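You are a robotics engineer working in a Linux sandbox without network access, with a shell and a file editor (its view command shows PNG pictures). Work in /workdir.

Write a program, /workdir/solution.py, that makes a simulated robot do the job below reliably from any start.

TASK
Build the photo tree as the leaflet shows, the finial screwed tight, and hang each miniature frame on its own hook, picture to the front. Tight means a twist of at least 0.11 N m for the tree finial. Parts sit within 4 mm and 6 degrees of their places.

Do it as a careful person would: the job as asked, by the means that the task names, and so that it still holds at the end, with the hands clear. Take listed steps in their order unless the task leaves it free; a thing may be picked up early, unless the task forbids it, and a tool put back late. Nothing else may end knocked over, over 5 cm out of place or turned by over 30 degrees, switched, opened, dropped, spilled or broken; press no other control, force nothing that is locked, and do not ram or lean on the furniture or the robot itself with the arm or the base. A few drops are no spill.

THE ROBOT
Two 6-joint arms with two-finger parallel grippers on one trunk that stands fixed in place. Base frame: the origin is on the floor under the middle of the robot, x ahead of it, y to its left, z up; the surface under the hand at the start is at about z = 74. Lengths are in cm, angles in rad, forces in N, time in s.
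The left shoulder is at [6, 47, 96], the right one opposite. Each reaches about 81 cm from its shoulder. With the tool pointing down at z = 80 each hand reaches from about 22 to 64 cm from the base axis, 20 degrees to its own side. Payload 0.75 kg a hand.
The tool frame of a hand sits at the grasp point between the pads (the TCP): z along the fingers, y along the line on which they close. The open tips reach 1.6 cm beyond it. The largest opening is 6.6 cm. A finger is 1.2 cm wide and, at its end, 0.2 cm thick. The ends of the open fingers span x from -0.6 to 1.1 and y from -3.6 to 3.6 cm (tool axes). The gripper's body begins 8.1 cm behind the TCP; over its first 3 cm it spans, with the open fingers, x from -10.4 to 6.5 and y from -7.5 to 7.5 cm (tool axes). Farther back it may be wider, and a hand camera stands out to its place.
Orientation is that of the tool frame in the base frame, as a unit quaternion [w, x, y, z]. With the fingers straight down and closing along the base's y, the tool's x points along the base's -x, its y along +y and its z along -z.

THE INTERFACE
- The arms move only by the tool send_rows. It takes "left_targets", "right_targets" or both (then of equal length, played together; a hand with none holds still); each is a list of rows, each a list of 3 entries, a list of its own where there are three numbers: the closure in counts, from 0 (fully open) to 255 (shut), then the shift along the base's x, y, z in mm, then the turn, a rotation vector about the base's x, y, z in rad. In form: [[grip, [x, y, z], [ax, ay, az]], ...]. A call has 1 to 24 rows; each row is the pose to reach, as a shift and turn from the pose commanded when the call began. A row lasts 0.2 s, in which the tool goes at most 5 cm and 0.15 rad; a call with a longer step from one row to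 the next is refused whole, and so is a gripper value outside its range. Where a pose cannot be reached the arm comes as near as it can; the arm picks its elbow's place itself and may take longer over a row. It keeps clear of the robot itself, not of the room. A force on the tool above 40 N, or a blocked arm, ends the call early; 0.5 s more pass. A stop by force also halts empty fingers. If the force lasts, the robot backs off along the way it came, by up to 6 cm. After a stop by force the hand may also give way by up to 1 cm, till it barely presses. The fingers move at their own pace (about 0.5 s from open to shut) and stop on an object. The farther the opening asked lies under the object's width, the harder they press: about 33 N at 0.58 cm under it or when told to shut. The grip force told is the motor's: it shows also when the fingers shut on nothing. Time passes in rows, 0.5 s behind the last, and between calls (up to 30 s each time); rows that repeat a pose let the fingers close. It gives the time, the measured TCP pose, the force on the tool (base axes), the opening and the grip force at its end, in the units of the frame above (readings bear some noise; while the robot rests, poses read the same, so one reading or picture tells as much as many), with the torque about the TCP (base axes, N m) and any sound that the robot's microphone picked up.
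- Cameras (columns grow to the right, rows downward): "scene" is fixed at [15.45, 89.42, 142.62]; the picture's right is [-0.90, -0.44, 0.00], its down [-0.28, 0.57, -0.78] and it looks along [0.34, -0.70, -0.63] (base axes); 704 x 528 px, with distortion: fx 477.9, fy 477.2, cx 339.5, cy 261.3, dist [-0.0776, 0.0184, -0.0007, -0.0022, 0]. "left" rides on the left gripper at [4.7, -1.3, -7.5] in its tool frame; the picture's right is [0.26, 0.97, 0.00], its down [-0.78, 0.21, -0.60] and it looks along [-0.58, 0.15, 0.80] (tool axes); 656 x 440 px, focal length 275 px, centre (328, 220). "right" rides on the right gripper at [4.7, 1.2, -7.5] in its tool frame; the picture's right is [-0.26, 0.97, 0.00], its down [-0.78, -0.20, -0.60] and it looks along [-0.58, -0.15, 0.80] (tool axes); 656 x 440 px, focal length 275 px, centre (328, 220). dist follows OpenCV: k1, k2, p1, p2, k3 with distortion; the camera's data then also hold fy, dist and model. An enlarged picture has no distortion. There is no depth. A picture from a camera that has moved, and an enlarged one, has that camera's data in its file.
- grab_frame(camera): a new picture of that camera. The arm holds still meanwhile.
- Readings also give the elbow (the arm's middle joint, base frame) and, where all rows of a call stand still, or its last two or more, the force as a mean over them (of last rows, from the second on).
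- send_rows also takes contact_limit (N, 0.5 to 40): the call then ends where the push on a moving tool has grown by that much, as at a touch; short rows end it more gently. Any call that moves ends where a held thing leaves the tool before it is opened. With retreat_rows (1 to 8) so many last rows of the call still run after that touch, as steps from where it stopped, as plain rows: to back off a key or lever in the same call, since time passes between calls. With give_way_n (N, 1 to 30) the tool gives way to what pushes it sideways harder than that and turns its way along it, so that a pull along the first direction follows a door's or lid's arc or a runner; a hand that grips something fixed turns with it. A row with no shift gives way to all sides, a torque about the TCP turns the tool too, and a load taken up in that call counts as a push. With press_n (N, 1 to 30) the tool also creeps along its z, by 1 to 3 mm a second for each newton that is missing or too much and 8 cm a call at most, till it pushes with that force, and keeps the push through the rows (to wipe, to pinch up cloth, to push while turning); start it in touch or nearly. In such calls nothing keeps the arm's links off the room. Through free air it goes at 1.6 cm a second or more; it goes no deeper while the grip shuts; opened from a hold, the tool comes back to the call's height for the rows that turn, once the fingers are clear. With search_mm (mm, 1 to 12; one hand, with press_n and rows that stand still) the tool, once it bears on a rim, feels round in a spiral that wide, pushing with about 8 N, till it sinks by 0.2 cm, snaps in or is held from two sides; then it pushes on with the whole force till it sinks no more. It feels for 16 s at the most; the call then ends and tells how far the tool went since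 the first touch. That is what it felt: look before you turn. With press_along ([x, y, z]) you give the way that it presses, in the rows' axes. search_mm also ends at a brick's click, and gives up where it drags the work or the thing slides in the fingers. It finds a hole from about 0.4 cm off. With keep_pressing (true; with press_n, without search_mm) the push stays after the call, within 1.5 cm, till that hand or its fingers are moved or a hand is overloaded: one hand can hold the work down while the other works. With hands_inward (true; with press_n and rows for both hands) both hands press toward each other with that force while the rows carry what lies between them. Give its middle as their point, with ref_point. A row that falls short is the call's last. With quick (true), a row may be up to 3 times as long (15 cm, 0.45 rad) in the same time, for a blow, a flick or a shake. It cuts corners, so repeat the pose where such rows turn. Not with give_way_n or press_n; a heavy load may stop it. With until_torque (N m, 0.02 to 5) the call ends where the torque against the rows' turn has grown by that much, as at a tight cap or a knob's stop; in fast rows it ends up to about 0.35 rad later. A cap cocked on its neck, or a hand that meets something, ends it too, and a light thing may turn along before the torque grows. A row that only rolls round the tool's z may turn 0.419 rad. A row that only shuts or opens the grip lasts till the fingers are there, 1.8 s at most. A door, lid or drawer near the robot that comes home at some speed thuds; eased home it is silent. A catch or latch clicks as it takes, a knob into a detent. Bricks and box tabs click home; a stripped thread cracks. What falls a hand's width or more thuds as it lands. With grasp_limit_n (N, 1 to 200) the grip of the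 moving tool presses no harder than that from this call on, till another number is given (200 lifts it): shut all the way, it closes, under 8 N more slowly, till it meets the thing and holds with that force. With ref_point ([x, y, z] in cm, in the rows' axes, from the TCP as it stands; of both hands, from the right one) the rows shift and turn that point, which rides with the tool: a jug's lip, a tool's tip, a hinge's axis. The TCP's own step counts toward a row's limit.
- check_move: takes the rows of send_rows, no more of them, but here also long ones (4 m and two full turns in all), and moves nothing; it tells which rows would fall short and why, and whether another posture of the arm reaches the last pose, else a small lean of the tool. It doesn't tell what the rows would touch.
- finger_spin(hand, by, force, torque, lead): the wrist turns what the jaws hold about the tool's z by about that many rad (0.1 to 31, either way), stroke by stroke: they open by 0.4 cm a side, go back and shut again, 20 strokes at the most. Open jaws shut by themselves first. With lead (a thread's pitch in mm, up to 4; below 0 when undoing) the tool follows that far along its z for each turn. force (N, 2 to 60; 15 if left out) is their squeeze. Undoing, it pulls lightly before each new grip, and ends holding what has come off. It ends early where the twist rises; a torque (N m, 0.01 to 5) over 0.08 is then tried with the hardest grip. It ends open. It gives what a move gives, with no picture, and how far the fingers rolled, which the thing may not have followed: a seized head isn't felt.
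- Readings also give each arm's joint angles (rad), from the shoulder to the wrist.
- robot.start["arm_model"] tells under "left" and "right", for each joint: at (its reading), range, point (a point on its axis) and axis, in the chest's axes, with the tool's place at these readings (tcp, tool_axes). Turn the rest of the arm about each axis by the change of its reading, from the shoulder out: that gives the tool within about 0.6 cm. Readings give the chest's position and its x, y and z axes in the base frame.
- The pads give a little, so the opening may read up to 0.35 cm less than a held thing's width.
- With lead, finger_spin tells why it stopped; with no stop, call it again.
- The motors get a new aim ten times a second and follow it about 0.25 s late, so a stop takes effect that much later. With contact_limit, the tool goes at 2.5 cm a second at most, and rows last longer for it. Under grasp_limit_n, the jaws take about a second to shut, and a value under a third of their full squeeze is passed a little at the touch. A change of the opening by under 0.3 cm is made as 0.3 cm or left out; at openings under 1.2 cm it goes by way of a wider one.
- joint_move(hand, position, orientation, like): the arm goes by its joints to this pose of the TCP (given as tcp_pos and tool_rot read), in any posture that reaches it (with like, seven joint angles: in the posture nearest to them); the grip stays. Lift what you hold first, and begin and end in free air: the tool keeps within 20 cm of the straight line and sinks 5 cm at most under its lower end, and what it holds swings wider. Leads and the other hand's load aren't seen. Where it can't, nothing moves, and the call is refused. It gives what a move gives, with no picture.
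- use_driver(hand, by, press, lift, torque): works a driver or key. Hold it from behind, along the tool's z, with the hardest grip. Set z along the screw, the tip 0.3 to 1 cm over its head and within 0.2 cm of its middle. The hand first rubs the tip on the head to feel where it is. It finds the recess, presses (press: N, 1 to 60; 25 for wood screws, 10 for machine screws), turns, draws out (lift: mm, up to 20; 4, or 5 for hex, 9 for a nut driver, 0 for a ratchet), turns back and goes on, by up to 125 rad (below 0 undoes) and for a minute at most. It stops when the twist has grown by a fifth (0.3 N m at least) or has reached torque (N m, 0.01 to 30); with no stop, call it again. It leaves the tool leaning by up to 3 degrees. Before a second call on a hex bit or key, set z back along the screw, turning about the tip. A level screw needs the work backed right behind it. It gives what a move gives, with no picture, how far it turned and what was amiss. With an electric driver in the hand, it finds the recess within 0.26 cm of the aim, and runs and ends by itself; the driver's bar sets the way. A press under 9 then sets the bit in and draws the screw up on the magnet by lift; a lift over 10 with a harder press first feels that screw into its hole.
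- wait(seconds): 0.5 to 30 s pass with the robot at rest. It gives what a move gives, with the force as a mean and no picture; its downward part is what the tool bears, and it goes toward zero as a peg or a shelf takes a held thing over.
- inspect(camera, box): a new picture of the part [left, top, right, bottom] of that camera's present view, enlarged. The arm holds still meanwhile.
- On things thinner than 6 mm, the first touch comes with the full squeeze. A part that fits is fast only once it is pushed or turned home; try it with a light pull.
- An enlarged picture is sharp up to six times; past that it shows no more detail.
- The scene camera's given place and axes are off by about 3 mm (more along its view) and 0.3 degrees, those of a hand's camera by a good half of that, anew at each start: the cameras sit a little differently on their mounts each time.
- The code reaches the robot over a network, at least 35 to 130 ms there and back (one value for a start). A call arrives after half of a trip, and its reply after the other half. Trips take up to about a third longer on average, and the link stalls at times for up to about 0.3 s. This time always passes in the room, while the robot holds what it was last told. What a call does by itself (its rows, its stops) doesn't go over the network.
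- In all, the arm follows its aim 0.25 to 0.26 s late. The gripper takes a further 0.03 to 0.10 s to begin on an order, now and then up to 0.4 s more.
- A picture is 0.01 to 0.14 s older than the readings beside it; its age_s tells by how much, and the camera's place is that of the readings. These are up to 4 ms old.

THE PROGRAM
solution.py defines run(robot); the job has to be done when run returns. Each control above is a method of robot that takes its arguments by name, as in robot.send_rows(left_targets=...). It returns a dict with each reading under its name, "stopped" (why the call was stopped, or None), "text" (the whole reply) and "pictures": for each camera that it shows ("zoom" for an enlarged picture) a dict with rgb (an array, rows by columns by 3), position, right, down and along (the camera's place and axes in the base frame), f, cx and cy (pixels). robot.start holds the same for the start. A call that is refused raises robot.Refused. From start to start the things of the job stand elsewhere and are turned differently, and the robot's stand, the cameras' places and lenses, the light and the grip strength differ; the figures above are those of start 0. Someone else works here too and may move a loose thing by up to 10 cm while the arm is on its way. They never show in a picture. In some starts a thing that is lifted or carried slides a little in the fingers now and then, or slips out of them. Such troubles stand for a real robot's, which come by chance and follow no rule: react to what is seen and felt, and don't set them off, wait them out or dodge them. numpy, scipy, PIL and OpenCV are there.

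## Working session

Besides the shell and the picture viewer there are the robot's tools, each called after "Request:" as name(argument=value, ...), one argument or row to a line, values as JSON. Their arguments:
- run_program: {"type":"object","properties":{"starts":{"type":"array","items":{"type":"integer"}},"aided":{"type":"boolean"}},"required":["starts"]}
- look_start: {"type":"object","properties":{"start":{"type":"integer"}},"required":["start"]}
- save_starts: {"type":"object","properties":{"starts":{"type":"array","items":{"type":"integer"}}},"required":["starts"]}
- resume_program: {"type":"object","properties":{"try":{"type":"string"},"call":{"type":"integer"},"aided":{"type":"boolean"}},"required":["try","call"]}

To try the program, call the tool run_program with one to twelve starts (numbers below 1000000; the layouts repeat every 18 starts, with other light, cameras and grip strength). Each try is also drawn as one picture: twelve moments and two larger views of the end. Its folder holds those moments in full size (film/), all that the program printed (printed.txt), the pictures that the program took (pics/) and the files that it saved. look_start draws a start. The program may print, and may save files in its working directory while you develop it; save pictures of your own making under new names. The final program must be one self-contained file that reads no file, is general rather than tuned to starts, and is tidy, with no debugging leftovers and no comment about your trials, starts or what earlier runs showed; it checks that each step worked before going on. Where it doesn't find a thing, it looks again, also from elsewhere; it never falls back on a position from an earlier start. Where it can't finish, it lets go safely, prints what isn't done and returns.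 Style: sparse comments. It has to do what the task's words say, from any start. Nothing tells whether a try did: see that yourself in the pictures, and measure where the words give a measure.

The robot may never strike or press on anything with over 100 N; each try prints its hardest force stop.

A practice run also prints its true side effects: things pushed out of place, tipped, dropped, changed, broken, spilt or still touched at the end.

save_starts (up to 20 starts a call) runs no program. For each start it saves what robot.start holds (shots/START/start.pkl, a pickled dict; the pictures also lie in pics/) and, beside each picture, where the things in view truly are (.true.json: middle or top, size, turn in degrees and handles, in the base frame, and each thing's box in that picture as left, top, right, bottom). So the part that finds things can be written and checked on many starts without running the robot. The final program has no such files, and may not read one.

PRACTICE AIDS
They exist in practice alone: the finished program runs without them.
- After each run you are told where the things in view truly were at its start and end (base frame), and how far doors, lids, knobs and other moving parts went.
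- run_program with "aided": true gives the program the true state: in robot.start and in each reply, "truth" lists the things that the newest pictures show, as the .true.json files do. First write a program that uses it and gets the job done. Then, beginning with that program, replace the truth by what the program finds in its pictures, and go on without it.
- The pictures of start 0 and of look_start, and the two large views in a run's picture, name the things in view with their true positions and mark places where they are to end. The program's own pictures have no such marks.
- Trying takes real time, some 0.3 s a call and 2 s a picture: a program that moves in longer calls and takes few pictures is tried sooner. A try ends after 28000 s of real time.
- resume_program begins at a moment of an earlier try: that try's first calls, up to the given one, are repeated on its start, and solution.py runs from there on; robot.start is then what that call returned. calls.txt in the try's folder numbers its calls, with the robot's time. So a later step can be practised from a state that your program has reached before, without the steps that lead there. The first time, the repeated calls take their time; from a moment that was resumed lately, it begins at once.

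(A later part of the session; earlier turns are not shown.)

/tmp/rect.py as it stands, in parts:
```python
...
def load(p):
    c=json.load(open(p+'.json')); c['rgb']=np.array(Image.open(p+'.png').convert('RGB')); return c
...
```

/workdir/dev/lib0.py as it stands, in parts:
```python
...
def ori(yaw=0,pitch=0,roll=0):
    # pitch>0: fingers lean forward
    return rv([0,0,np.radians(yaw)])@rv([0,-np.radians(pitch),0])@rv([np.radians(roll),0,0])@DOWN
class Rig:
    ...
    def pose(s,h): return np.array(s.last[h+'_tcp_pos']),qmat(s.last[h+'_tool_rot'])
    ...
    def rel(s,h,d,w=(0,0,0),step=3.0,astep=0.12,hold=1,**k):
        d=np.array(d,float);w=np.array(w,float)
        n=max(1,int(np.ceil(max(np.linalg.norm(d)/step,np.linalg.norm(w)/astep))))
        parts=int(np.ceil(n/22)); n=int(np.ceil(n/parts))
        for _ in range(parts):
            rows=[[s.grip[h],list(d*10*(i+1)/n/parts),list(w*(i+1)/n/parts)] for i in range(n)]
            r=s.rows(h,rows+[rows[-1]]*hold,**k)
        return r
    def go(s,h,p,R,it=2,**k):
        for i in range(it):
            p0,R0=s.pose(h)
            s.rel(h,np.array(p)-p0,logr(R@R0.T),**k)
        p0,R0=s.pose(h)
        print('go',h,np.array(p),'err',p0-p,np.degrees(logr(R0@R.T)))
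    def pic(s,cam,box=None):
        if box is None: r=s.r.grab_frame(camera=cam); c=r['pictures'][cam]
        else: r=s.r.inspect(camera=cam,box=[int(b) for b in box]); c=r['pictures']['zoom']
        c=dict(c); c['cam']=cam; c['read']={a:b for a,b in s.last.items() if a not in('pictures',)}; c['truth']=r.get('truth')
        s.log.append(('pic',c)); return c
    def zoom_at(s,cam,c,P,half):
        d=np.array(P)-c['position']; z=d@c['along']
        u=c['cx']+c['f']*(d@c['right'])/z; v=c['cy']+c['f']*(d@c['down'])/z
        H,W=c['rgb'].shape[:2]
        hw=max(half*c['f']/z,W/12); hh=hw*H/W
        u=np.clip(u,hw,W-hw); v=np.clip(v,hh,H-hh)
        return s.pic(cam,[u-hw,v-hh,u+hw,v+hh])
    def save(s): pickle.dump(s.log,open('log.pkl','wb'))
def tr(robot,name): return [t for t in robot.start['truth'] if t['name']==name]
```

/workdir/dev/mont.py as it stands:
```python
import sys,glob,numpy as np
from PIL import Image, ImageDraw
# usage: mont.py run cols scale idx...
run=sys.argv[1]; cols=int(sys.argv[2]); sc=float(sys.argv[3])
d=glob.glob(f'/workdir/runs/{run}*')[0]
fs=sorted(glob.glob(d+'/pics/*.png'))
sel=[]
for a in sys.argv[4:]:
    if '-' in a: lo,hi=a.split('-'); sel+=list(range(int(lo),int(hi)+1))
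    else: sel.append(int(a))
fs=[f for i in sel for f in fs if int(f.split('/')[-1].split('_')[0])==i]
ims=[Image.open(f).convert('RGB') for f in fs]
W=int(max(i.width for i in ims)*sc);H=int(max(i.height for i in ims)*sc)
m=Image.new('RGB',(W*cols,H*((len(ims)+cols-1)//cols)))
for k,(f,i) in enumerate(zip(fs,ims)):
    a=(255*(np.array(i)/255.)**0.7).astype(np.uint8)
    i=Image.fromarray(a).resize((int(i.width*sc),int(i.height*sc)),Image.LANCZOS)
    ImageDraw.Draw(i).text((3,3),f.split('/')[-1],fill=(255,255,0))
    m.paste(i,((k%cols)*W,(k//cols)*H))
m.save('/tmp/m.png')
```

View /tmp/m.png

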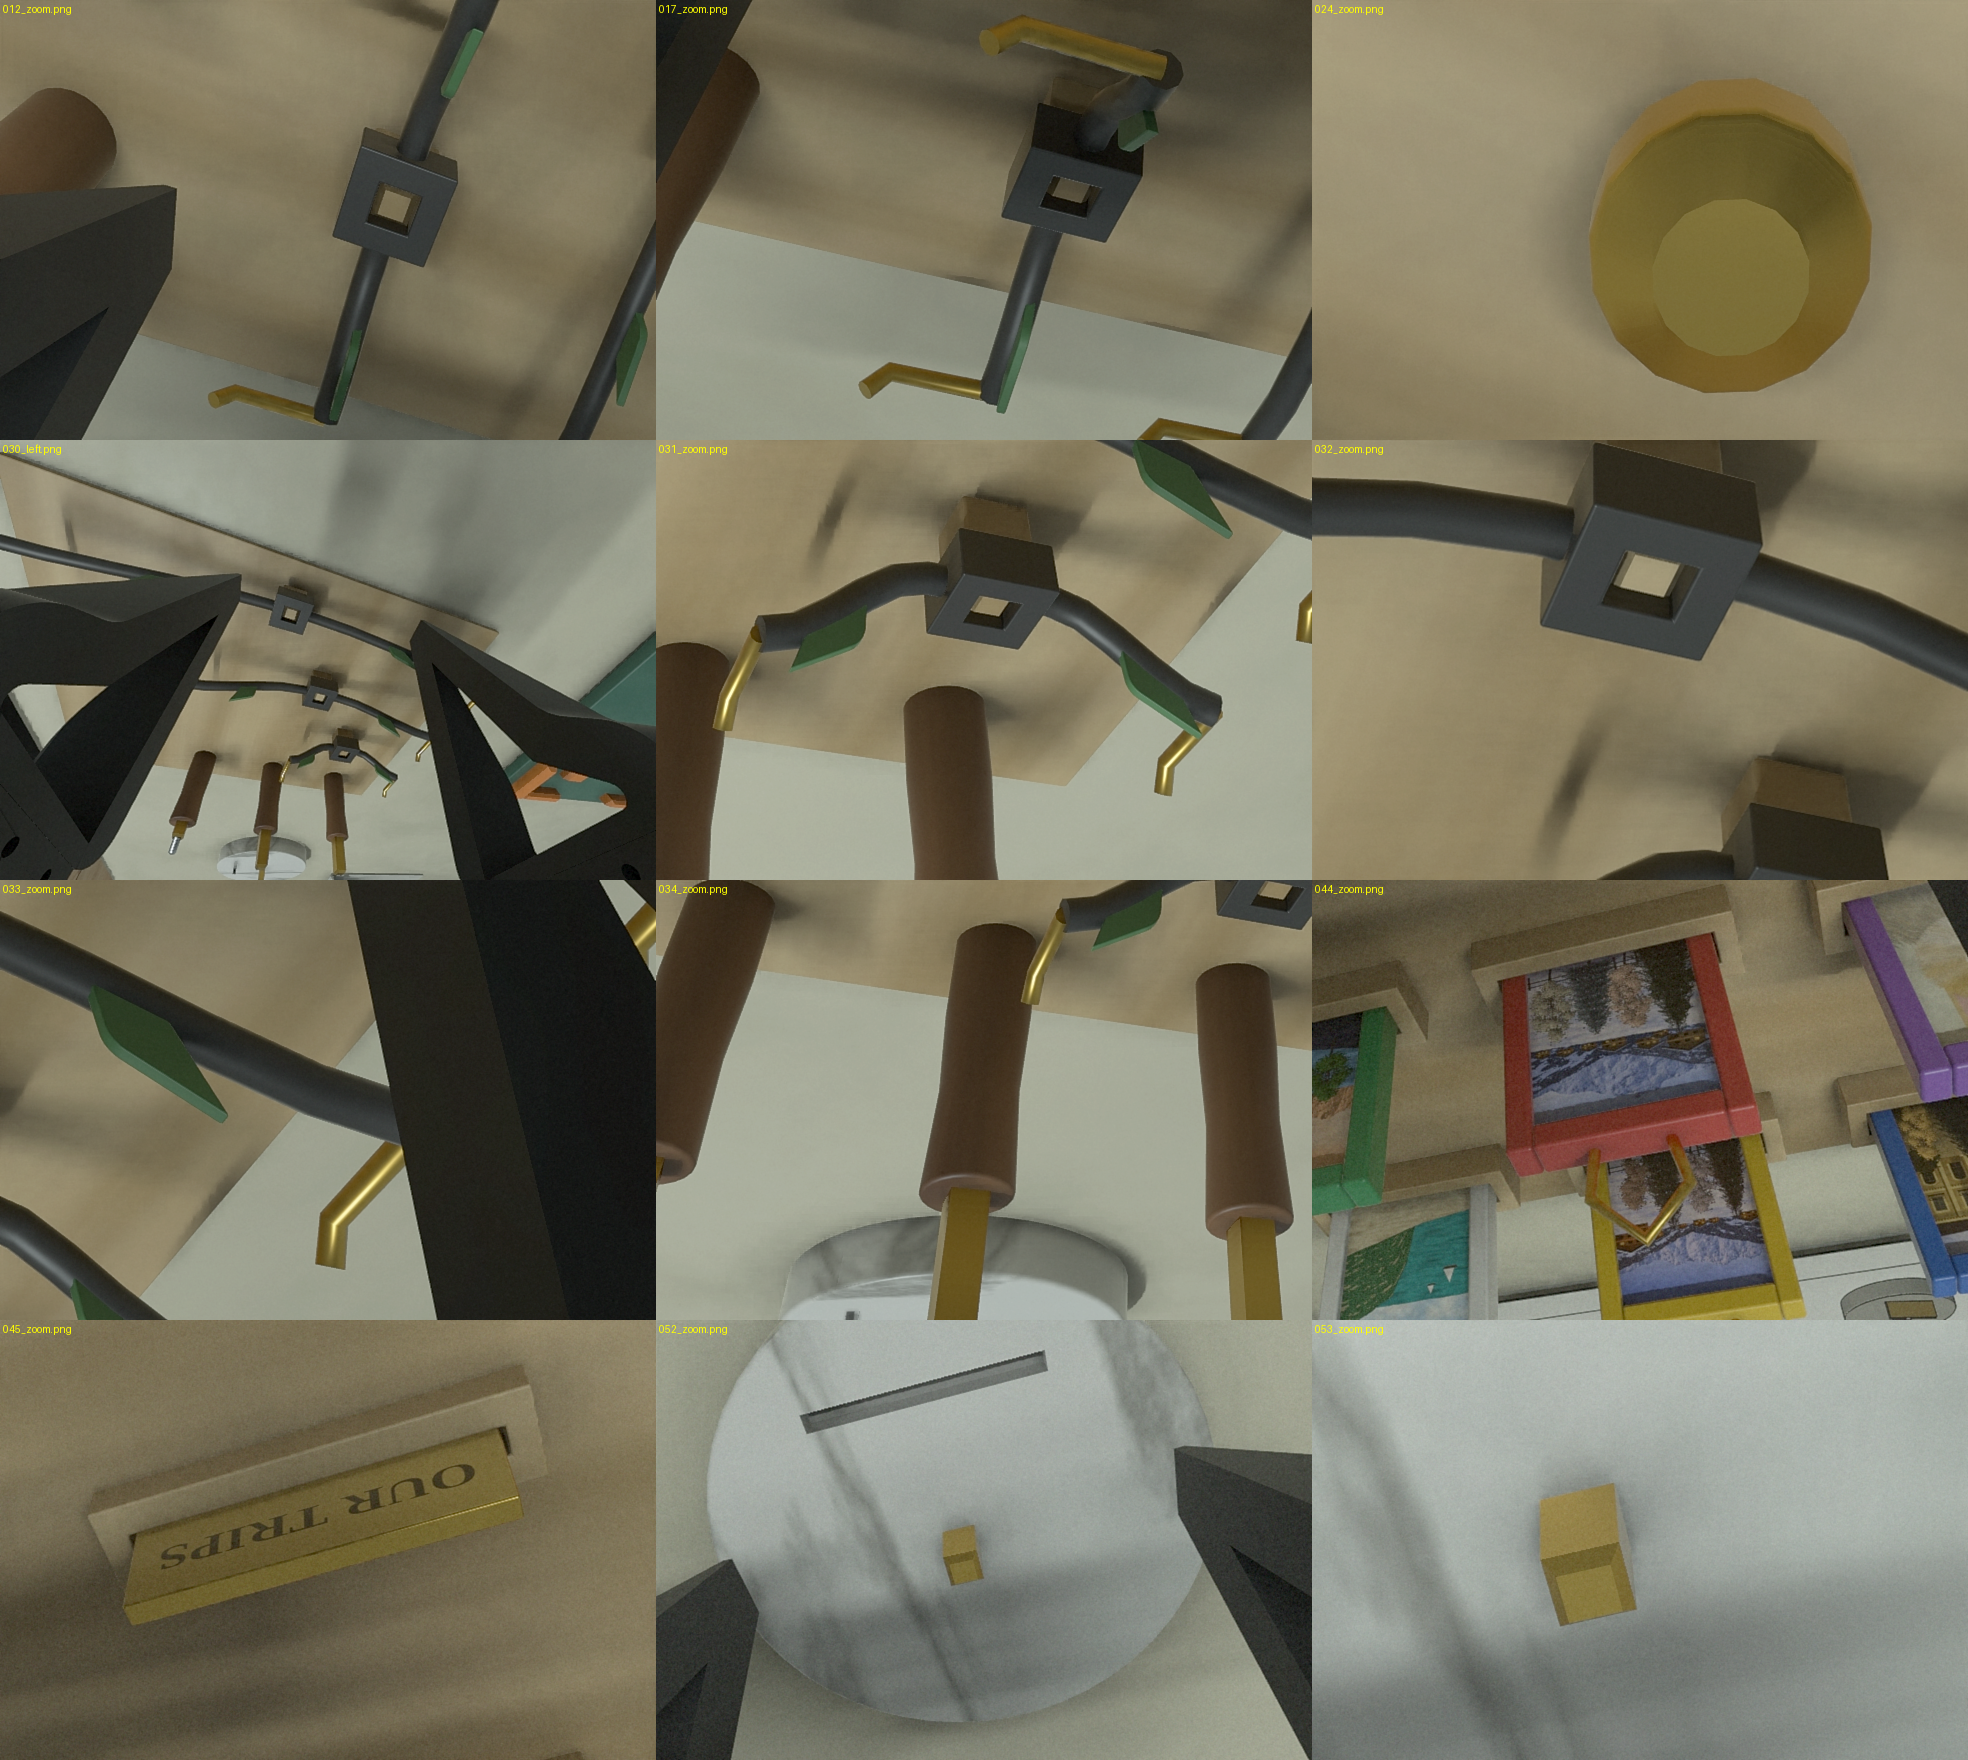

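```bash
cd /workdir; cat > dev/e2.py <<'EOF'
def run(robot):
    g=Rig(robot)
    try:
        g.go('right',[45,-8,90],ori(0))
        g.go('right',[45,-8,80],ori(0),it=3); c=g.pic('right')
        g.go('right',[45,-8,77.6],ori(0),it=2); c=g.pic('right')
        g.grip['right']=255
        r=g.rel('right',[0,0,0],hold=3); print(r['text']); g.pic('right')
        r=g.rel('right',[0,0,4],step=1,hold=3); print(r['text']); g.pic('right'); c=g.pic('scene'); g.zoom_at('scene',c,[45,-8,78],15)
        r=g.rel('right',[-6,-8,0],step=1,hold=3); print(r['text']); g.pic('right')
        r=g.rel('right',[0,0,-4],step=0.5,hold=3); print(r['text']); g.pic('right')
        g.grip['right']=0
        r=g.rel('right',[0,0,0],hold=3)
        r=g.rel('right',[0,0,12],hold=3); g.pic('right')
    finally: g.save()
EOF
cat dev/lib0.py dev/e2.py > solution.py
```

```text
(no output)
```

Request:
run_program(
  starts=[4],
  aided=true,
)

```text
start 4: the program ran to its end; ended at 26 s after 22 calls; force stops 0; side effects: none; picture: runs/005_start4/film.png
truly, at the start (base frame, cm): plain trunk piece middle [49.8, 17.4, 79.1], turned -96.0 degrees; long branch middle [41.1, 36.9, 77.5], turned -6.0 degrees; plain trunk piece middle [42.8, 18.1, 79.1], turned -96.0 degrees; middle branch middle [44.5, 30.6, 77.5], turned -6.0 degrees; threaded trunk piece middle [35.8, 18.7, 78.8], turned -96.0 degrees; short branch middle [48.4, 24.1, 77.5], turned -6.0 degrees; title plate middle [33.6, -40.5, 76.0], turned -86.0 degrees; red miniature frame middle [42.1, -39.9, 78.6], turned -86.0 degrees; blue miniature frame middle [50.0, -31.0, 78.6], turned -86.0 degrees; green miniature frame middle [42.7, -48.2, 78.6], turned -86.0 degrees; yellow miniature frame middle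 [50.6, -39.3, 78.6], turned -86.0 degrees; white miniature frame middle [51.1, -47.6, 78.6], turned -86.0 degrees; purple miniature frame middle [41.5, -31.6, 78.6], turned -86.0 degrees; tree finial middle [27.7, 21.8, 76.1], turned 52.0 degrees; tree foot middle [45.0, -8.0, 75.8], turned -90.0 degrees; miniature board middle [41.1, -40.0, 74.8], turned -86.0 degrees
truly, at the end (base frame, cm): plain trunk piece middle [49.8, 17.4, 79.1], turned -96.0 degrees; long branch middle [41.1, 36.9, 77.5], turned -6.0 degrees; plain trunk piece middle [42.8, 18.1, 79.1], turned -96.0 degrees; middle branch middle [44.5, 30.6, 77.5], turned -6.0 degrees; threaded trunk piece middle [35.8, 18.7, 78.8], turned -96.0 degrees; short branch middle [48.4, 24.1, 77.5], turned -6.0 degrees; title plate middle [33.6, -40.5, 76.0], turned -86.0 degrees; red miniature frame middle [42.1, -39.9, 78.6], turned -86.0 degrees; blue miniature frame middle [50.0, -31.0, 78.6], turned -86.0 degrees; green miniature frame middle [42.7, -48.2, 78.6], turned -86.0 degrees; yellow miniature frame middle [50.6, -39.3, 78.6], turned -86.0 degrees; white miniature frame middle [51.1, -47.6, 78.6], turned -86.0 degrees; purple miniature frame middle [41.5, -31.6, 78.6], turned -86.0 degrees; tree finial middle [27.7, 21.8, 76.1], turned 52.0 degrees; tree foot middle [38.7, -15.7, 75.8], turned -89.0 degrees; miniature board middle [41.1, -40.0, 74.8], turned -86.0 degrees
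0.008]
left_wrist_force: [0.0, 0.8, -0.7]
left_mean force: [-0.26, 0.6, -0.49]
left_ft_torque: [-0.13, 0.0, -0.01]
left_grip_width: 6.6
left_grip_force: 0.1
left_joint angles: [1.009, 0.789, 0.0, 0.7, -0.002, 1.67, 1.005]
left_elbow: [19.62, 25.41, 112.9]
right_tcp_pos: [44.38, -9.05, 78.17]
right_tool_rot: [-0.021, 0.001, 0.999, -0.024]
right_wrist_force: [-2.8, -3.6, -12.8]
right_mean force: [-3.89, -4.59, -12.96]
right_ft_torque: [0.26, -0.24, 0.01]
right_grip_width: 0.88
right_grip_force: 30.3
right_joint angles: [0.782, 0.92, 0.0, 1.038, -0.005, 1.246, 0.785]
right_elbow: [25.52, -27.69, 109.39]
right joints allow a turn about the tool's z of: [2.269, -3.84]
chest position: [0.01, 0.01, 96.0]
chest axes: [[1.0, 0.0, -0.0001], [0.0, 1.0, 0.0], [0.0001, 0.0, 1.0]]
t: 17.6
left_tcp_pos: [35.36, 0.45, 95.35]
left_tool_rot: [-0.003, 0.001, 1.0, 0.008]
left_wrist_force: [-0.2, 1.0, -0.4]
left_mean force: [-0.22, 0.27, -0.27]
left_ft_torque: [-0.1, 0.03, 0.02]
left_grip_width: 6.6
left_grip_force: 0.0
left_joint angles: [1.009, 0.789, 0.0, 0.7, -0.002, 1.67, 1.005]
left_elbow: [19.62, 25.41, 112.9]
right_tcp_pos: [38.29, -16.71, 78.81]
right_tool_rot: [-0.02, -0.001, 1.0, -0.023]
right_wrist_force: [13.1, 12.2, -15.1]
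right_mean force: [13.32, 13.42, -15.31]
right_ft_torque: [-0.2, 0.33, -0.09]
right_grip_width: 0.88
right_grip_force: 29.6
right_joint angles: [0.756, 0.604, 0.0, 1.634, -0.007, 0.965, 0.757]
right_elbow: [21.89, -31.9, 117.29]
right joints allow a turn about the tool's z of: [2.269, -3.665]
chest position: [0.01, 0.01, 96.0]
chest axes: [[1.0, 0.0, -0.0001], [0.0, 1.0, 0.0], [0.0001, 0.0, 1.0]]
t: 20.5
left_tcp_pos: [35.36, 0.45, 95.35]
left_tool_rot: [-0.003, 0.001, 1.0, 0.008]
left_wrist_force: [0.3, 0.0, -0.6]
left_mean force: [-0.2, 0.05, -0.03]
left_ft_torque: [-0.07, -0.02, -0.01]
left_grip_width: 6.6
left_grip_force: 0.1
left_joint angles: [1.009, 0.789, 0.0, 0.7, -0.002, 1.67, 1.005]
left_elbow: [19.62, 25.41, 112.9]
right_tcp_pos: [38.92, -16.28, 77.85]
right_tool_rot: [0.001, -0.001, 1.0, -0.004]
right_wrist_force: [-4.5, -4.7, 12.4]
right_mean force: [-3.78, -3.34, 11.12]
right_ft_torque: [-0.17, 0.38, -0.02]
right_grip_width: 0.88
right_grip_force: 30.1
right_joint angles: [0.754, 0.614, 0.0, 1.655, -0.009, 0.878, 0.757]
right_elbow: [22.2, -31.79, 117.1]
right joints allow a turn about the tool's z of: [2.269, -3.84]
chest position: [-0.02, 0.01, 96.0]
chest axes: [[1.0, 0.0, 0.0002], [0.0, 1.0, 0.0001], [-0.0002, -0.0001, 1.0]]
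```

Request:
save_starts(
  starts=[18,19,20,21,22,23,24,25,26,27,28,29,30,31,32,33,34,35],
)

```text
shots/18: start.pkl, pics/000_scene.true.json, pics/000_right.true.json, pics/000_left.true.json
shots/19: start.pkl, pics/000_scene.true.json, pics/000_right.true.json, pics/000_left.true.json
shots/20: start.pkl, pics/000_scene.true.json, pics/000_right.true.json, pics/000_left.true.json
shots/21: start.pkl, pics/000_scene.true.json, pics/000_right.true.json, pics/000_left.true.json
shots/22: start.pkl, pics/000_scene.true.json, pics/000_right.true.json, pics/000_left.true.json
shots/23: start.pkl, pics/000_scene.true.json, pics/000_right.true.json, pics/000_left.true.json
shots/24: start.pkl, pics/000_scene.true.json, pics/000_right.true.json, pics/000_left.true.json
shots/25: start.pkl, pics/000_scene.true.json, pics/000_right.true.json, pics/000_left.true.json
shots/26: start.pkl, pics/000_scene.true.json, pics/000_right.true.json, pics/000_left.true.json
shots/27: start.pkl, pics/000_scene.true.json, pics/000_right.true.json, pics/000_left.true.json
shots/28: start.pkl, pics/000_scene.true.json, pics/000_right.true.json, pics/000_left.true.json
shots/29: start.pkl, pics/000_scene.true.json, pics/000_right.true.json, pics/000_left.true.json
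shots/30: start.pkl, pics/000_scene.true.json, pics/000_right.true.json, pics/000_left.true.json
shots/31: start.pkl, pics/000_scene.true.json, pics/000_right.true.json, pics/000_left.true.json
shots/32: start.pkl, pics/000_scene.true.json, pics/000_right.true.json, pics/000_left.true.json
shots/33: start.pkl, pics/000_scene.true.json, pics/000_right.true.json, pics/000_left.true.json
shots/34: start.pkl, pics/000_scene.true.json, pics/000_right.true.json, pics/000_left.true.json
shots/35: start.pkl, pics/000_scene.true.json, pics/000_right.true.json, pics/000_left.true.json
```

```bash
cd /workdir; python3 -c "
import json,pickle,numpy as np
def get(s):
    T={}
    for c in ['scene','left','right']:
        d=json.load(open(f'shots/{s}/pics/000_{c}.true.json'))
        for t in d['things']:
            T[t['name']]=t
    return T
for s in range(18):
  for ss in (s,s+18):
    T=get(ss); d=pickle.load(open(f'shots/{ss}/start.pkl','rb'))
    f=T.get('tree foot',{}).get('centre')
    print(ss,f,np.round(d['pictures']['scene']['position']),round(d['pictures']['scene']['f']),[ (T[n]['centre'][:2],T[n]['yaw'],T[n]['tilt']) for n in ['long branch','short branch','tree finial'] if n in T]) if (s<7 or s>15) else None
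"; python3 dev/mont.py 005 3 0.8 1-100
```

```text
0 [55.0, 7.0, 75.8] [ 15.  89. 143.] 478 [([37.6, 46.3], 91.0, 0), ([71.1, 34.3], 53.0, 0), ([41.6, 21.9], 24.0, 140)]
18 [55.0, 7.0, 75.8] [  4.  82. 145.] 497 [([37.6, 46.3], 91.0, 0), ([71.1, 34.4], 53.0, 0), ([41.6, 21.9], 24.0, 140)]
1 [45.0, 7.0, 75.8] [ -4. -68. 195.] 674 [([44.5, 53.9], 160.0, 0), ([49.5, 19.1], -167.0, 0), ([33.2, 39.6], -61.0, 0)]
19 [45.0, 7.0, 75.8] [ 13. -48. 170.] 531 [([44.5, 53.9], 160.0, 0), ([49.5, 19.1], -167.0, 0), ([33.2, 39.6], -61.0, 0)]
2 [50.0, -8.0, 75.8] [-22. -75. 191.] 674 [([48.8, 40.2], -11.0, 18), ([55.1, 6.3], -174.0, 0), ([36.4, 22.9], -116.0, 0)]
20 [50.0, -8.0, 75.8] [ -37. -117.  203.] 674 [([48.8, 40.2], -11.0, 18), ([55.1, 6.3], -174.0, 0), ([36.4, 22.9], -116.0, 0)]
3 [50.0, 12.0, 75.8] [-14.  76. 195.] 670 [([47.6, 56.7], -14.0, 0), ([62.0, 38.9], -20.0, 0), ([35.4, 45.0], -119.0, 0)]
21 [50.0, 12.0, 75.8] [ 23. -49. 160.] 552 [([47.6, 56.6], -14.0, 0), ([62.0, 38.9], -20.0, 0), ([35.4, 45.0], -119.0, 0)]
4 [45.0, -8.0, 75.8] [-29.  71. 184.] 674 [([41.1, 36.9], -6.0, 0), ([48.4, 24.1], -6.0, 0), ([27.7, 21.8], 52.0, 0)]
22 [45.0, -8.0, 75.8] [ -11. -100.  233.] 674 [([41.1, 36.9], -6.0, 0), ([48.4, 24.1], -6.0, 0), ([27.7, 21.8], 52.0, 0)]
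5 [50.0, 2.0, 75.8] [ -7.  65. 195.] 674 [([44.4, 44.6], 5.0, 0), ([65.3, 15.6], 45.0, 0), ([43.1, 33.4], 168.0, 0)]
23 [50.0, 2.0, 75.8] [-62. -97. 182.] 674 [([44.4, 44.7], 5.0, 0), ([65.3, 15.6], 45.0, 0), ([43.1, 33.4], 168.0, 0)]
6 [55.0, -3.0, 75.8] [-32. -86. 224.] 674 [([53.5, 36.6], -4.0, 0), ([68.7, 11.5], 97.0, 0), ([39.8, 19.7], 14.0, 0)]
24 [55.0, -3.0, 75.8] [ 10. -57. 164.] 531 [([53.5, 36.6], -4.0, 0), ([68.7, 11.5], 97.0, 0), ([39.8, 19.7], 14.0, 0)]
16 None [-13.  66. 174.] 498 [([29.5, 56.8], -86.0, 0), ([58.7, 35.2], 89.0, 7), ([31.3, 37.8], 107.0, 0)]
34 [45.0, 12.0, 75.8] [ -9. -82. 182.] 674 [([29.5, 56.8], -86.0, 0), ([58.7, 35.2], 89.0, 7), ([31.3, 37.8], 107.0, 0)]
17 [45.0, 7.0, 75.8] [-43.  97. 171.] 674 [([31.0, 48.8], -91.0, 0), ([49.9, 28.7], 167.0, 113), ([30.4, 26.6], -48.0, 0)]
35 [45.0, 7.0, 75.8] [-29. 104. 232.] 674 [([31.0, 48.8], -91.0, 0), ([49.9, 28.7], 167.0, 113), ([30.4, 26.6], -48.0, 0)]
```

View /tmp/m.png

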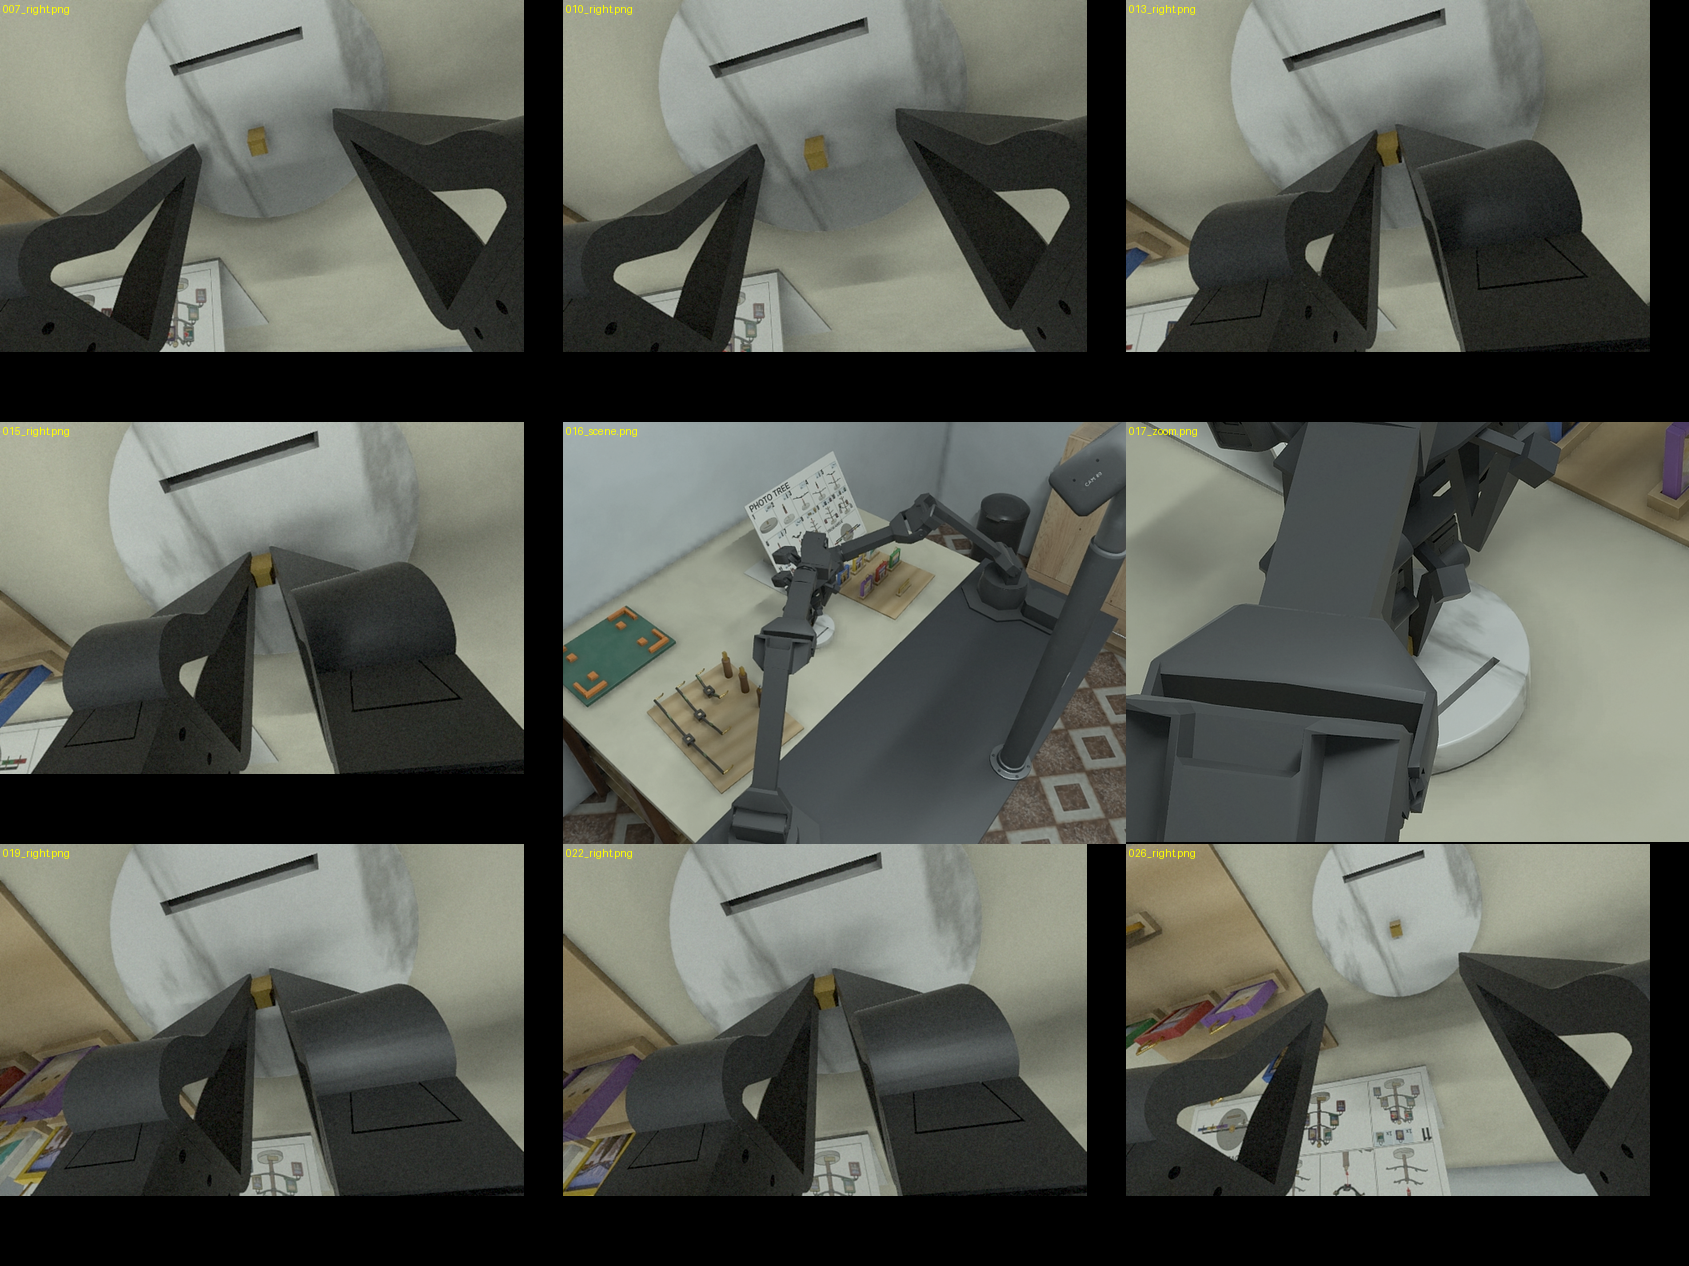

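```bash
cd /workdir; cat > dev/kin0.py <<'EOF'
import numpy as np, pickle
from scipy.spatial.transform import Rotation as Rot
from scipy.optimize import least_squares
np.set_printoptions(precision=3, suppress=True, linewidth=200)
def qmat(q): return Rot.from_quat([q[1],q[2],q[3],q[0]]).as_matrix()
def rv(v): return Rot.from_rotvec(v).as_matrix()
def logr(R): return Rot.from_matrix(R).as_rotvec()
IDX=[0,1,3,4,5,6]
def zero_model(m):
    at=np.array(m['at'])[IDX]; P=np.array(m['point'])[IDX]; A=np.array(m['axis'])[IDX]; A/=np.linalg.norm(A,axis=1)[:,None]
    tcp=np.array(m['tcp']); Rt=np.array(m['tool_axes']).T
    P=P.copy();A=A.copy()
    for i in range(6):
        R=rv(-at[i]*A[i]); o=P[i].copy()
        P[i+1:]=(P[i+1:]-o)@R.T+o; A[i+1:]=A[i+1:]@R.T; tcp=R@(tcp-o)+o; Rt=R@Rt
    return P,A,tcp,Rt
if __name__=='__main__':
    for s in (0,1,4):
        d=pickle.load(open(f'shots/{s}/start.pkl','rb'))
        for h in ('left','right'):
            P,A,t,R=zero_model(d['arm_model'][h])
            if s==0: print(h);print(np.hstack([P,A]));print(t);print(R)
            else: print(P[2],P[4],t)
EOF
python3 dev/kin0.py
cat > dev/pnp.py <<'EOF'
import sys; sys.path.insert(0,'dev')
from kin0 import *
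import itertools
def corners(t):
    R=rv([0,0,np.radians(t['yaw'])]); s=np.array(t['size'])/2
    return np.array(t['centre'])+(np.array(list(itertools.product([-1,1],repeat=3)))*s)@R.T
def fit(c):
    Rc=np.array([c['right'],c['down'],c['along']]).T; H,W=c['rgb'].shape[:2]
    T=[t for t in c['truth'] if t['tilt']==0 and 'box' in t and 'leaflet' not in t['name']]
    def res(x):
        R=rv(x[3:])@Rc; p=c['position']+x[:3]; out=[]
        for t in T:
            X=(corners(t)-p)@R
            if X[:,2].min()<2: continue
            u=X[:,0]/X[:,2]*c['f']+c['cx']; v=X[:,1]/X[:,2]*c['f']+c['cy']
            b=t['box']; pr=[u.min(),v.min(),u.max(),v.max()]
            out+=[pr[k]-b[k] for k in range(4) if 1<b[k]<(W,H)[k%2]-2]
        return np.r_[out,x[:3]*0.3]
    r=least_squares(res,np.zeros(6),loss='soft_l1')
    return r.x,len(r.fun),np.median(np.abs(r.fun))
if __name__=='__main__':
    L=pickle.load(open(sys.argv[1],'rb'))
    for e in L:
        if e[0]=='pic' and e[1]['f']<300:
            c=e[1]; x,n,m=fit(c); print(c['cam'],c['position'],x[:3],np.degrees(x[3:]),n,round(m,2))
EOF
python3 dev/pnp.py runs/004_start4/log.pkl; cat runs/004_start4/calls.txt | tail -2; ls -la --time-style=full-iso runs/004_start4 | head -8
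```

```text
left
[[ 6.    47.    -4.8    0.     0.    -1.   ]
 [ 6.    47.     0.    -0.     1.     0.   ]
 [11.953 46.999 30.004 -0.     1.    -0.   ]
 [11.954 47.001 50.009 -0.    -0.    -1.   ]
 [11.96  47.002 60.012  0.     1.    -0.   ]
 [11.964 47.005 70.483  0.    -0.    -1.   ]]
[11.964 47.01  79.984]
[[ 1.     0.001 -0.001]
 [-0.001  1.     0.   ]
 [ 0.001 -0.     1.   ]]
right
[[  6.    -47.     -4.81    0.      0.      1.   ]
 [  6.    -47.      0.     -0.      1.      0.   ]
 [ 11.961 -46.999  30.002  -0.      1.     -0.   ]
 [ 11.963 -46.999  49.997   0.      0.      1.   ]
 [ 11.964 -46.999  60.002   0.      1.     -0.   ]
 [ 11.969 -46.994  70.483   0.     -0.      1.   ]]
[ 11.954 -46.995  79.974]
[[ 1.    -0.001 -0.001]
 [ 0.001  1.    -0.   ]
 [ 0.001  0.     1.   ]]
[11.955 46.998 29.997] [11.954 46.996 59.994] [11.945 47.003 79.966]
[ 11.957 -47.     30.003] [ 11.953 -47.003  59.999] [ 11.942 -47.004  79.971]
[11.96  47.006 29.997] [11.96  47.    59.993] [11.958 47.009 79.966]
[ 11.949 -47.003  29.997] [ 11.938 -47.005  60.004] [ 11.925 -47.002  79.985]
left [31.26 24.89 95.84] [0. 0. 0.] [0. 0. 0.] 3 0.0
left [41.33 24.65 94.47] [0. 0. 0.] [0. 0. 0.] 3 0.0
left [34.3  23.69 89.5 ] [0. 0. 0.] [0. 0. 0.] 3 0.0
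left [23.27 20.7  92.3 ] [0. 0. 0.] [0. 0. 0.] 3 0.0
left [41.01 45.9  91.7 ] [0. 0. 0.] [0. 0. 0.] 3 0.0
right [ 25.2  -38.85  91.53] [0. 0. 0.] [0. 0. 0.] 3 0.0
right [36.24 -6.63 93.4 ] [0. 0. 0.] [0. 0. 0.] 3 0.0
45 44.0 s inspect
46 44.2 s inspect
total 18116
drwxr-xr-x 4 agent agent     4096 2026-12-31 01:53:33.316865726 +0000 .
drwxr-xr-x 6 agent agent     4096 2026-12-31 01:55:31.548870713 +0000 ..
-rw-r--r-- 1 agent agent      881 1970-01-01 00:00:00.000000000 +0000 calls.txt
drwxr-xr-x 2 agent agent     4096 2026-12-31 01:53:33.308865726 +0000 film
-rw-r--r-- 1 agent agent  1012844 1970-01-01 00:00:00.000000000 +0000 film.png
-rw-r--r-- 1 agent agent 17502386 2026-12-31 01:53:29.036865546 +0000 log.pkl
drwxr-xr-x 2 agent agent     4096 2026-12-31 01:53:29.002825078 +0000 pics
```

```bash
cd /workdir; python3 -c "
import pickle
L=pickle.load(open('runs/004_start4/log.pkl','rb'))
for e in L:
    if e[0]=='pic':
        c=e[1]; print(c['cam'],c['f'],c['rgb'].shape,[ (t['name'][:8],t.get('box')) for t in c['truth']][:5], len(c['truth']))
" | head -8; cat shots/4/pics/000_left.true.json | cut -c1-900
```

```text
left 274.6 (440, 656, 3) [('plain tr', None), ('long bra', None), ('plain tr', None), ('middle b', None), ('threaded', None)] 16
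left 694.5 (440, 656, 3) [('plain tr', None), ('long bra', None), ('plain tr', None), ('middle b', None), ('threaded', None)] 16
left 1108.6 (440, 656, 3) [('plain tr', None), ('long bra', None), ('plain tr', None), ('middle b', None), ('threaded', None)] 16
left 274.6 (440, 656, 3) [('plain tr', None), ('long bra', None), ('plain tr', None), ('middle b', None), ('threaded', None)] 16
left 826.4 (440, 656, 3) [('plain tr', None), ('long bra', None), ('plain tr', None), ('middle b', None), ('threaded', None)] 16
left 274.6 (440, 656, 3) [('plain tr', None), ('long bra', None), ('plain tr', None), ('middle b', None), ('threaded', None)] 16
left 973.8 (440, 656, 3) [('plain tr', None), ('long bra', None), ('plain tr', None), ('middle b', None), ('threaded', None)] 16
left 274.6 (440, 656, 3) [('plain tr', None), ('long bra', None), ('plain tr', None), ('middle b', None), ('threaded', None)] 16
{"time_s": 0.0, "things": [{"name": "plain trunk piece", "centre": [49.8, 17.4, 79.1], "size": [2.1, 2.1, 9.1], "yaw": -96.0, "tilt": 0, "foot_top_z": [74.6, 83.7]}, {"name": "long branch", "centre": [41.1, 36.9, 77.5], "size": [28.8, 4.0, 3.4], "yaw": -6.0, "tilt": 0, "foot_top_z": [75.8, 79.2], "box": [571, 195, 656, 261]}, {"name": "plain trunk piece", "centre": [42.8, 18.1, 79.1], "size": [2.1, 2.1, 9.1], "yaw": -96.0, "tilt": 0, "foot_top_z": [74.6, 83.7], "box": [450, 182, 490, 215]}, {"name": "middle branch", "centre": [44.5, 30.6, 77.5], "size": [19.8, 4.0, 3.4], "yaw": -6.0, "tilt": 0, "foot_top_z": [75.8, 79.2], "box": [486, 173, 644, 292]}, {"name": "threaded trunk piece", "centre": [35.8, 18.7, 78.8], "size": [2.1, 2.1, 8.5], "yaw": -96.0, "tilt": 0, "foot_top_z": [74.6, 83.1], "box": [492, 126, 558, 181]}, {"name": "short branch", "centre": [48.4, 24.1, 77.5], "size": [10.9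,
```

```bash
cd /workdir; cat > /tmp/t.py <<'EOF'
import sys; sys.path.insert(0,'dev')
from pnp import *
import json
for s in range(0,36):
    d=pickle.load(open(f'shots/{s}/start.pkl','rb'))
    out=f'{s:2d} '
    for h in ('left','right'):
        c=d['pictures'][h]; c['truth']=json.load(open(f'shots/{s}/pics/000_{h}.true.json'))['things']
        x,n,m=fit(c)
        yaw=np.arctan2(d[h+'_tcp_pos'][1]-(47 if h=='left' else -47),d[h+'_tcp_pos'][0]-6); Rz=rv([0,0,-yaw])
        out+=f'{h[0]} {np.round(Rz@x[:3],1)} {np.round(np.degrees(Rz@x[3:]),1)} {n} {m:.1f} | '
    print(out)
EOF
python3 /tmp/t.py | head -24
```

```text
 0 l [-1.7  0.7  1.8] [-0.4  2.2 -5.3] 38 3.0 | r [-0.1 -0.9  3.6] [ 7.2  0.1 -4.9] 35 1.4 | 
 1 l [-0.4 -1.1  0.7] [-1.8 -0.9 -1. ] 42 4.5 | r [-1.   2.   0.4] [-2.1 -1.6 -0.6] 43 5.1 | Traceback (most recent call last):
  File "/tmp/t.py", line 9, in <module>
    x,n,m=fit(c)
          ~~~^^^
  File "/workdir/dev/pnp.py", line 19, in fit
    r=least_squares(res,np.zeros(6),loss='soft_l1')
    return func(*args, **kwargs)
    result = trf(vector_fun.fun, vector_fun.jac, x0, f0, J0, lb, ub, ftol, xtol,
                 gtol, max_nfev, x_scale, loss_function, tr_solver,
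                 tr_options.copy(), verbose, callback=callback_wrapped)
    return trf_no_bounds(
        fun, jac, x0, f0, J0, ftol, xtol, gtol, max_nfev, x_scale,
        loss_function, tr_solver, tr_options, verbose, callback=callback)
    cost_new = loss_function(f_new, cost_only=True)
    loss(z, rho, cost_only=cost_only)
    ~~~~^^^^^^^^^^^^^^^^^^^^^^^^^^^^^
    rho[0] = 2 * (t**0.5 - 1)
    ~~~^^^
ValueError: could not broadcast input array from shape (27,) into shape (35,)
```

```bash
cd /workdir; cat > dev/e3.py <<'EOF'
def run(robot):
    g=Rig(robot); g.log.append(('start',{a:b for a,b in robot.start.items() if a!='pictures'}))
    rng=np.random.default_rng(0)
    F=np.array(tr(robot,'tree foot')[0]['centre'])
    def go(h,p,R): 
        p0,R0=g.pose(h); g.rel(h,np.array(p)-p0,logr(R@R0.T),hold=2)
    try:
        go('left',[22,40,108],ori(0)); go('right',[22,-40,108],ori(0))
        c=g.pic('scene')
        for P,hf in (([0,0,-1],10),([-4,33,-1],24),([-4,-33,0],20),([22,-28,10],26),([0,0,0],30)):
            g.zoom_at('scene',c,F+P,hf)
        for h,sg in (('left',1),('right',-1)):
            V=[(36,30,105,0,-15,0),(36,30,105,-50,-15,0),(36,30,105,60,-10,0),(48,30,100,0,-10,0),(48,20,98,-90,0,0),(40,8,98,0,-10,0),
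               (36,2,92,0,20,0),(38,4,92,-45,30,0),(40,6,90,0,0,0),(40,6,88,-90,0,0),(36,10,92,-20,0,-30),(36,12,92,0,10,30),
               (30,22,95,-30,10,0),(26,36,98,0,0,0),(50,40,98,-120,0,0),(55,26,96,-150,0,0),(40,16,104,-40,-10,0),(34,0,88,0,45,0),(36,4,100,0,-10,0),(36,30,105,0,-15,0)]
            for x,y,z,ya,pi,ro in V:
                if h=='right' and x>40 and y>8: x=40
                go(h,[x,y*sg,z],ori(ya*sg,pi,ro*sg)); g.pic(h)
            go(h,[38,12*sg,92],ori(0)); go(h,[38,12*sg,92],ori(0)); g.pic(h)
            for ax in range(3):
                for d,n in ((0.2,8),(-0.2,16),(0.2,8)):
                    for i in range(n): g.rel(h,np.eye(3)[ax]*d,hold=1)
                    if h=='left': g.pic(h)
                if h=='right': break
            for ax in range(3):
                for d,n in ((0.01,6),(-0.01,12),(0.01,6)):
                    if h=='left':
                        for i in range(n): g.rel(h,[0,0,0],np.eye(3)[ax]*d,hold=1)
                        g.pic(h)
            for i in range(3):
                g.last=robot.wait(seconds=2); g.log.append(('wait',{a:b for a,b in g.last.items() if a!='pictures'}))
            go(h,[22,40*sg,108],ori(0))
    finally: g.save()
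EOF
cat dev/lib0.py dev/e3.py > solution.py
```

```text
(no output)
```

Request:
run_program(
  starts=[4,22],
  aided=true,
)

```text
start 4: the program ran to its end; ended at 378 s after 320 calls; force stops 0; side effects: none; picture: runs/007_start4/film.png
truly, at the start (base frame, cm): plain trunk piece middle [49.8, 17.4, 79.1], turned -96.0 degrees; long branch middle [41.1, 36.9, 77.5], turned -6.0 degrees; plain trunk piece middle [42.8, 18.1, 79.1], turned -96.0 degrees; middle branch middle [44.5, 30.6, 77.5], turned -6.0 degrees; threaded trunk piece middle [35.8, 18.7, 78.8], turned -96.0 degrees; short branch middle [48.4, 24.1, 77.5], turned -6.0 degrees; title plate middle [33.6, -40.5, 76.0], turned -86.0 degrees; red miniature frame middle [42.1, -39.9, 78.6], turned -86.0 degrees; blue miniature frame middle [50.0, -31.0, 78.6], turned -86.0 degrees; green miniature frame middle [42.7, -48.2, 78.6], turned -86.0 degrees; yellow miniature frame middle [50.6, -39.3, 78.6], turned -86.0 degrees; white miniature frame middle [51.1, -47.6, 78.6], turned -86.0 degrees; purple miniature frame middle [41.5, -31.6, 78.6], turned -86.0 degrees; tree finial middle [27.7, 21.8, 76.1], turned 52.0 degrees; tree foot middle [45.0, -8.0, 75.8], turned -90.0 degrees; miniature board middle [41.1, -40.0, 74.8], turned -86.0 degrees
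truly, at the end (base frame, cm): plain trunk piece middle [49.8, 17.4, 79.1], turned -96.0 degrees; long branch middle [41.1, 36.9, 77.5], turned -6.0 degrees; plain trunk piece middle [42.8, 18.1, 79.1], turned -96.0 degrees; middle branch middle [44.5, 30.6, 77.5], turned -6.0 degrees; threaded trunk piece middle [35.8, 18.7, 78.8], turned -96.0 degrees; short branch middle [48.4, 24.1, 77.5], turned -6.0 degrees; title plate middle [33.6, -40.5, 76.0], turned -86.0 degrees; red miniature frame middle [42.1, -39.9, 78.6], turned -86.0 degrees; blue miniature frame middle [50.0, -31.0, 78.6], turned -86.0 degrees; green miniature frame middle [42.7, -48.2, 78.6], turned -86.0 degrees; yellow miniature frame middle [50.6, -39.3, 78.6], turned -86.0 degrees; white miniature frame middle [51.1, -47.6, 78.6], turned -86.0 degrees; purple miniature frame middle [41.5, -31.6, 78.6], turned -86.0 degrees; tree finial middle [27.7, 21.8, 76.1], turned 52.0 degrees; miniature board middle [41.1, -40.0, 74.8], turned -86.0 degrees; branch board middle [40.2, 27.9, 75.4], turned -96.0 degrees

start 22: the program ran to its end; ended at 374 s after 320 calls; force stops 0; side effects: none; picture: runs/007_start22/film.png
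truly, at the start (base frame, cm): plain trunk piece middle [49.8, 17.4, 79.1], turned -96.0 degrees; long branch middle [41.1, 36.9, 77.5], turned -6.0 degrees; plain trunk piece middle [42.8, 18.1, 79.1], turned -96.0 degrees; middle branch middle [44.5, 30.6, 77.5], turned -6.0 degrees; threaded trunk piece middle [35.8, 18.7, 78.8], turned -96.0 degrees; short branch middle [48.4, 24.1, 77.5], turned -6.0 degrees; title plate middle [33.6, -40.5, 76.0], turned -86.0 degrees; red miniature frame middle [42.1, -39.9, 78.6], turned -86.0 degrees; blue miniature frame middle [50.0, -31.0, 78.6], turned -86.0 degrees; green miniature frame middle [42.7, -48.2, 78.6], turned -86.0 degrees; yellow miniature frame middle [50.6, -39.3, 78.6], turned -86.0 degrees; white miniature frame middle [51.1, -47.6, 78.6], turned -86.0 degrees; purple miniature frame middle [41.5, -31.6, 78.6], turned -86.0 degrees; tree finial middle [27.7, 21.8, 76.1], turned 52.0 degrees; tree foot middle [45.0, -8.0, 75.8], turned -90.0 degrees; miniature board middle [41.1, -40.0, 74.8], turned -86.0 degrees
truly, at the end (base frame, cm): plain trunk piece middle [49.8, 17.4, 79.1], turned -96.0 degrees; long branch middle [41.1, 36.9, 77.5], turned -6.0 degrees; plain trunk piece middle [42.8, 18.1, 79.1], turned -96.0 degrees; middle branch middle [44.5, 30.6, 77.5], turned -6.0 degrees; threaded trunk piece middle [35.8, 18.7, 78.8], turned -96.0 degrees; short branch middle [48.4, 24.1, 77.5], turned -6.0 degrees; title plate middle [33.6, -40.5, 76.0], turned -86.0 degrees; red miniature frame middle [42.1, -39.9, 78.6], turned -86.0 degrees; blue miniature frame middle [50.0, -31.0, 78.6], turned -86.0 degrees; green miniature frame middle [42.7, -48.2, 78.6], turned -86.0 degrees; yellow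 miniature frame middle [50.6, -39.3, 78.6], turned -86.0 degrees; white miniature frame middle [51.1, -47.6, 78.6], turned -86.0 degrees; purple miniature frame middle [41.5, -31.6, 78.6], turned -86.0 degrees; tree finial middle [27.7, 21.8, 76.1], turned 52.0 degrees; miniature board middle [41.1, -40.0, 74.8], turned -86.0 degrees; branch board middle [40.2, 27.9, 75.4], turned -96.0 degrees
```

```bash
cd /workdir; ls runs; df -h . | tail -1
```

```text
002_start1
003_start1
004_start4
005_start4
007_start22
007_start4
/dev/vda        252G  1.8G   80G   3% /
```

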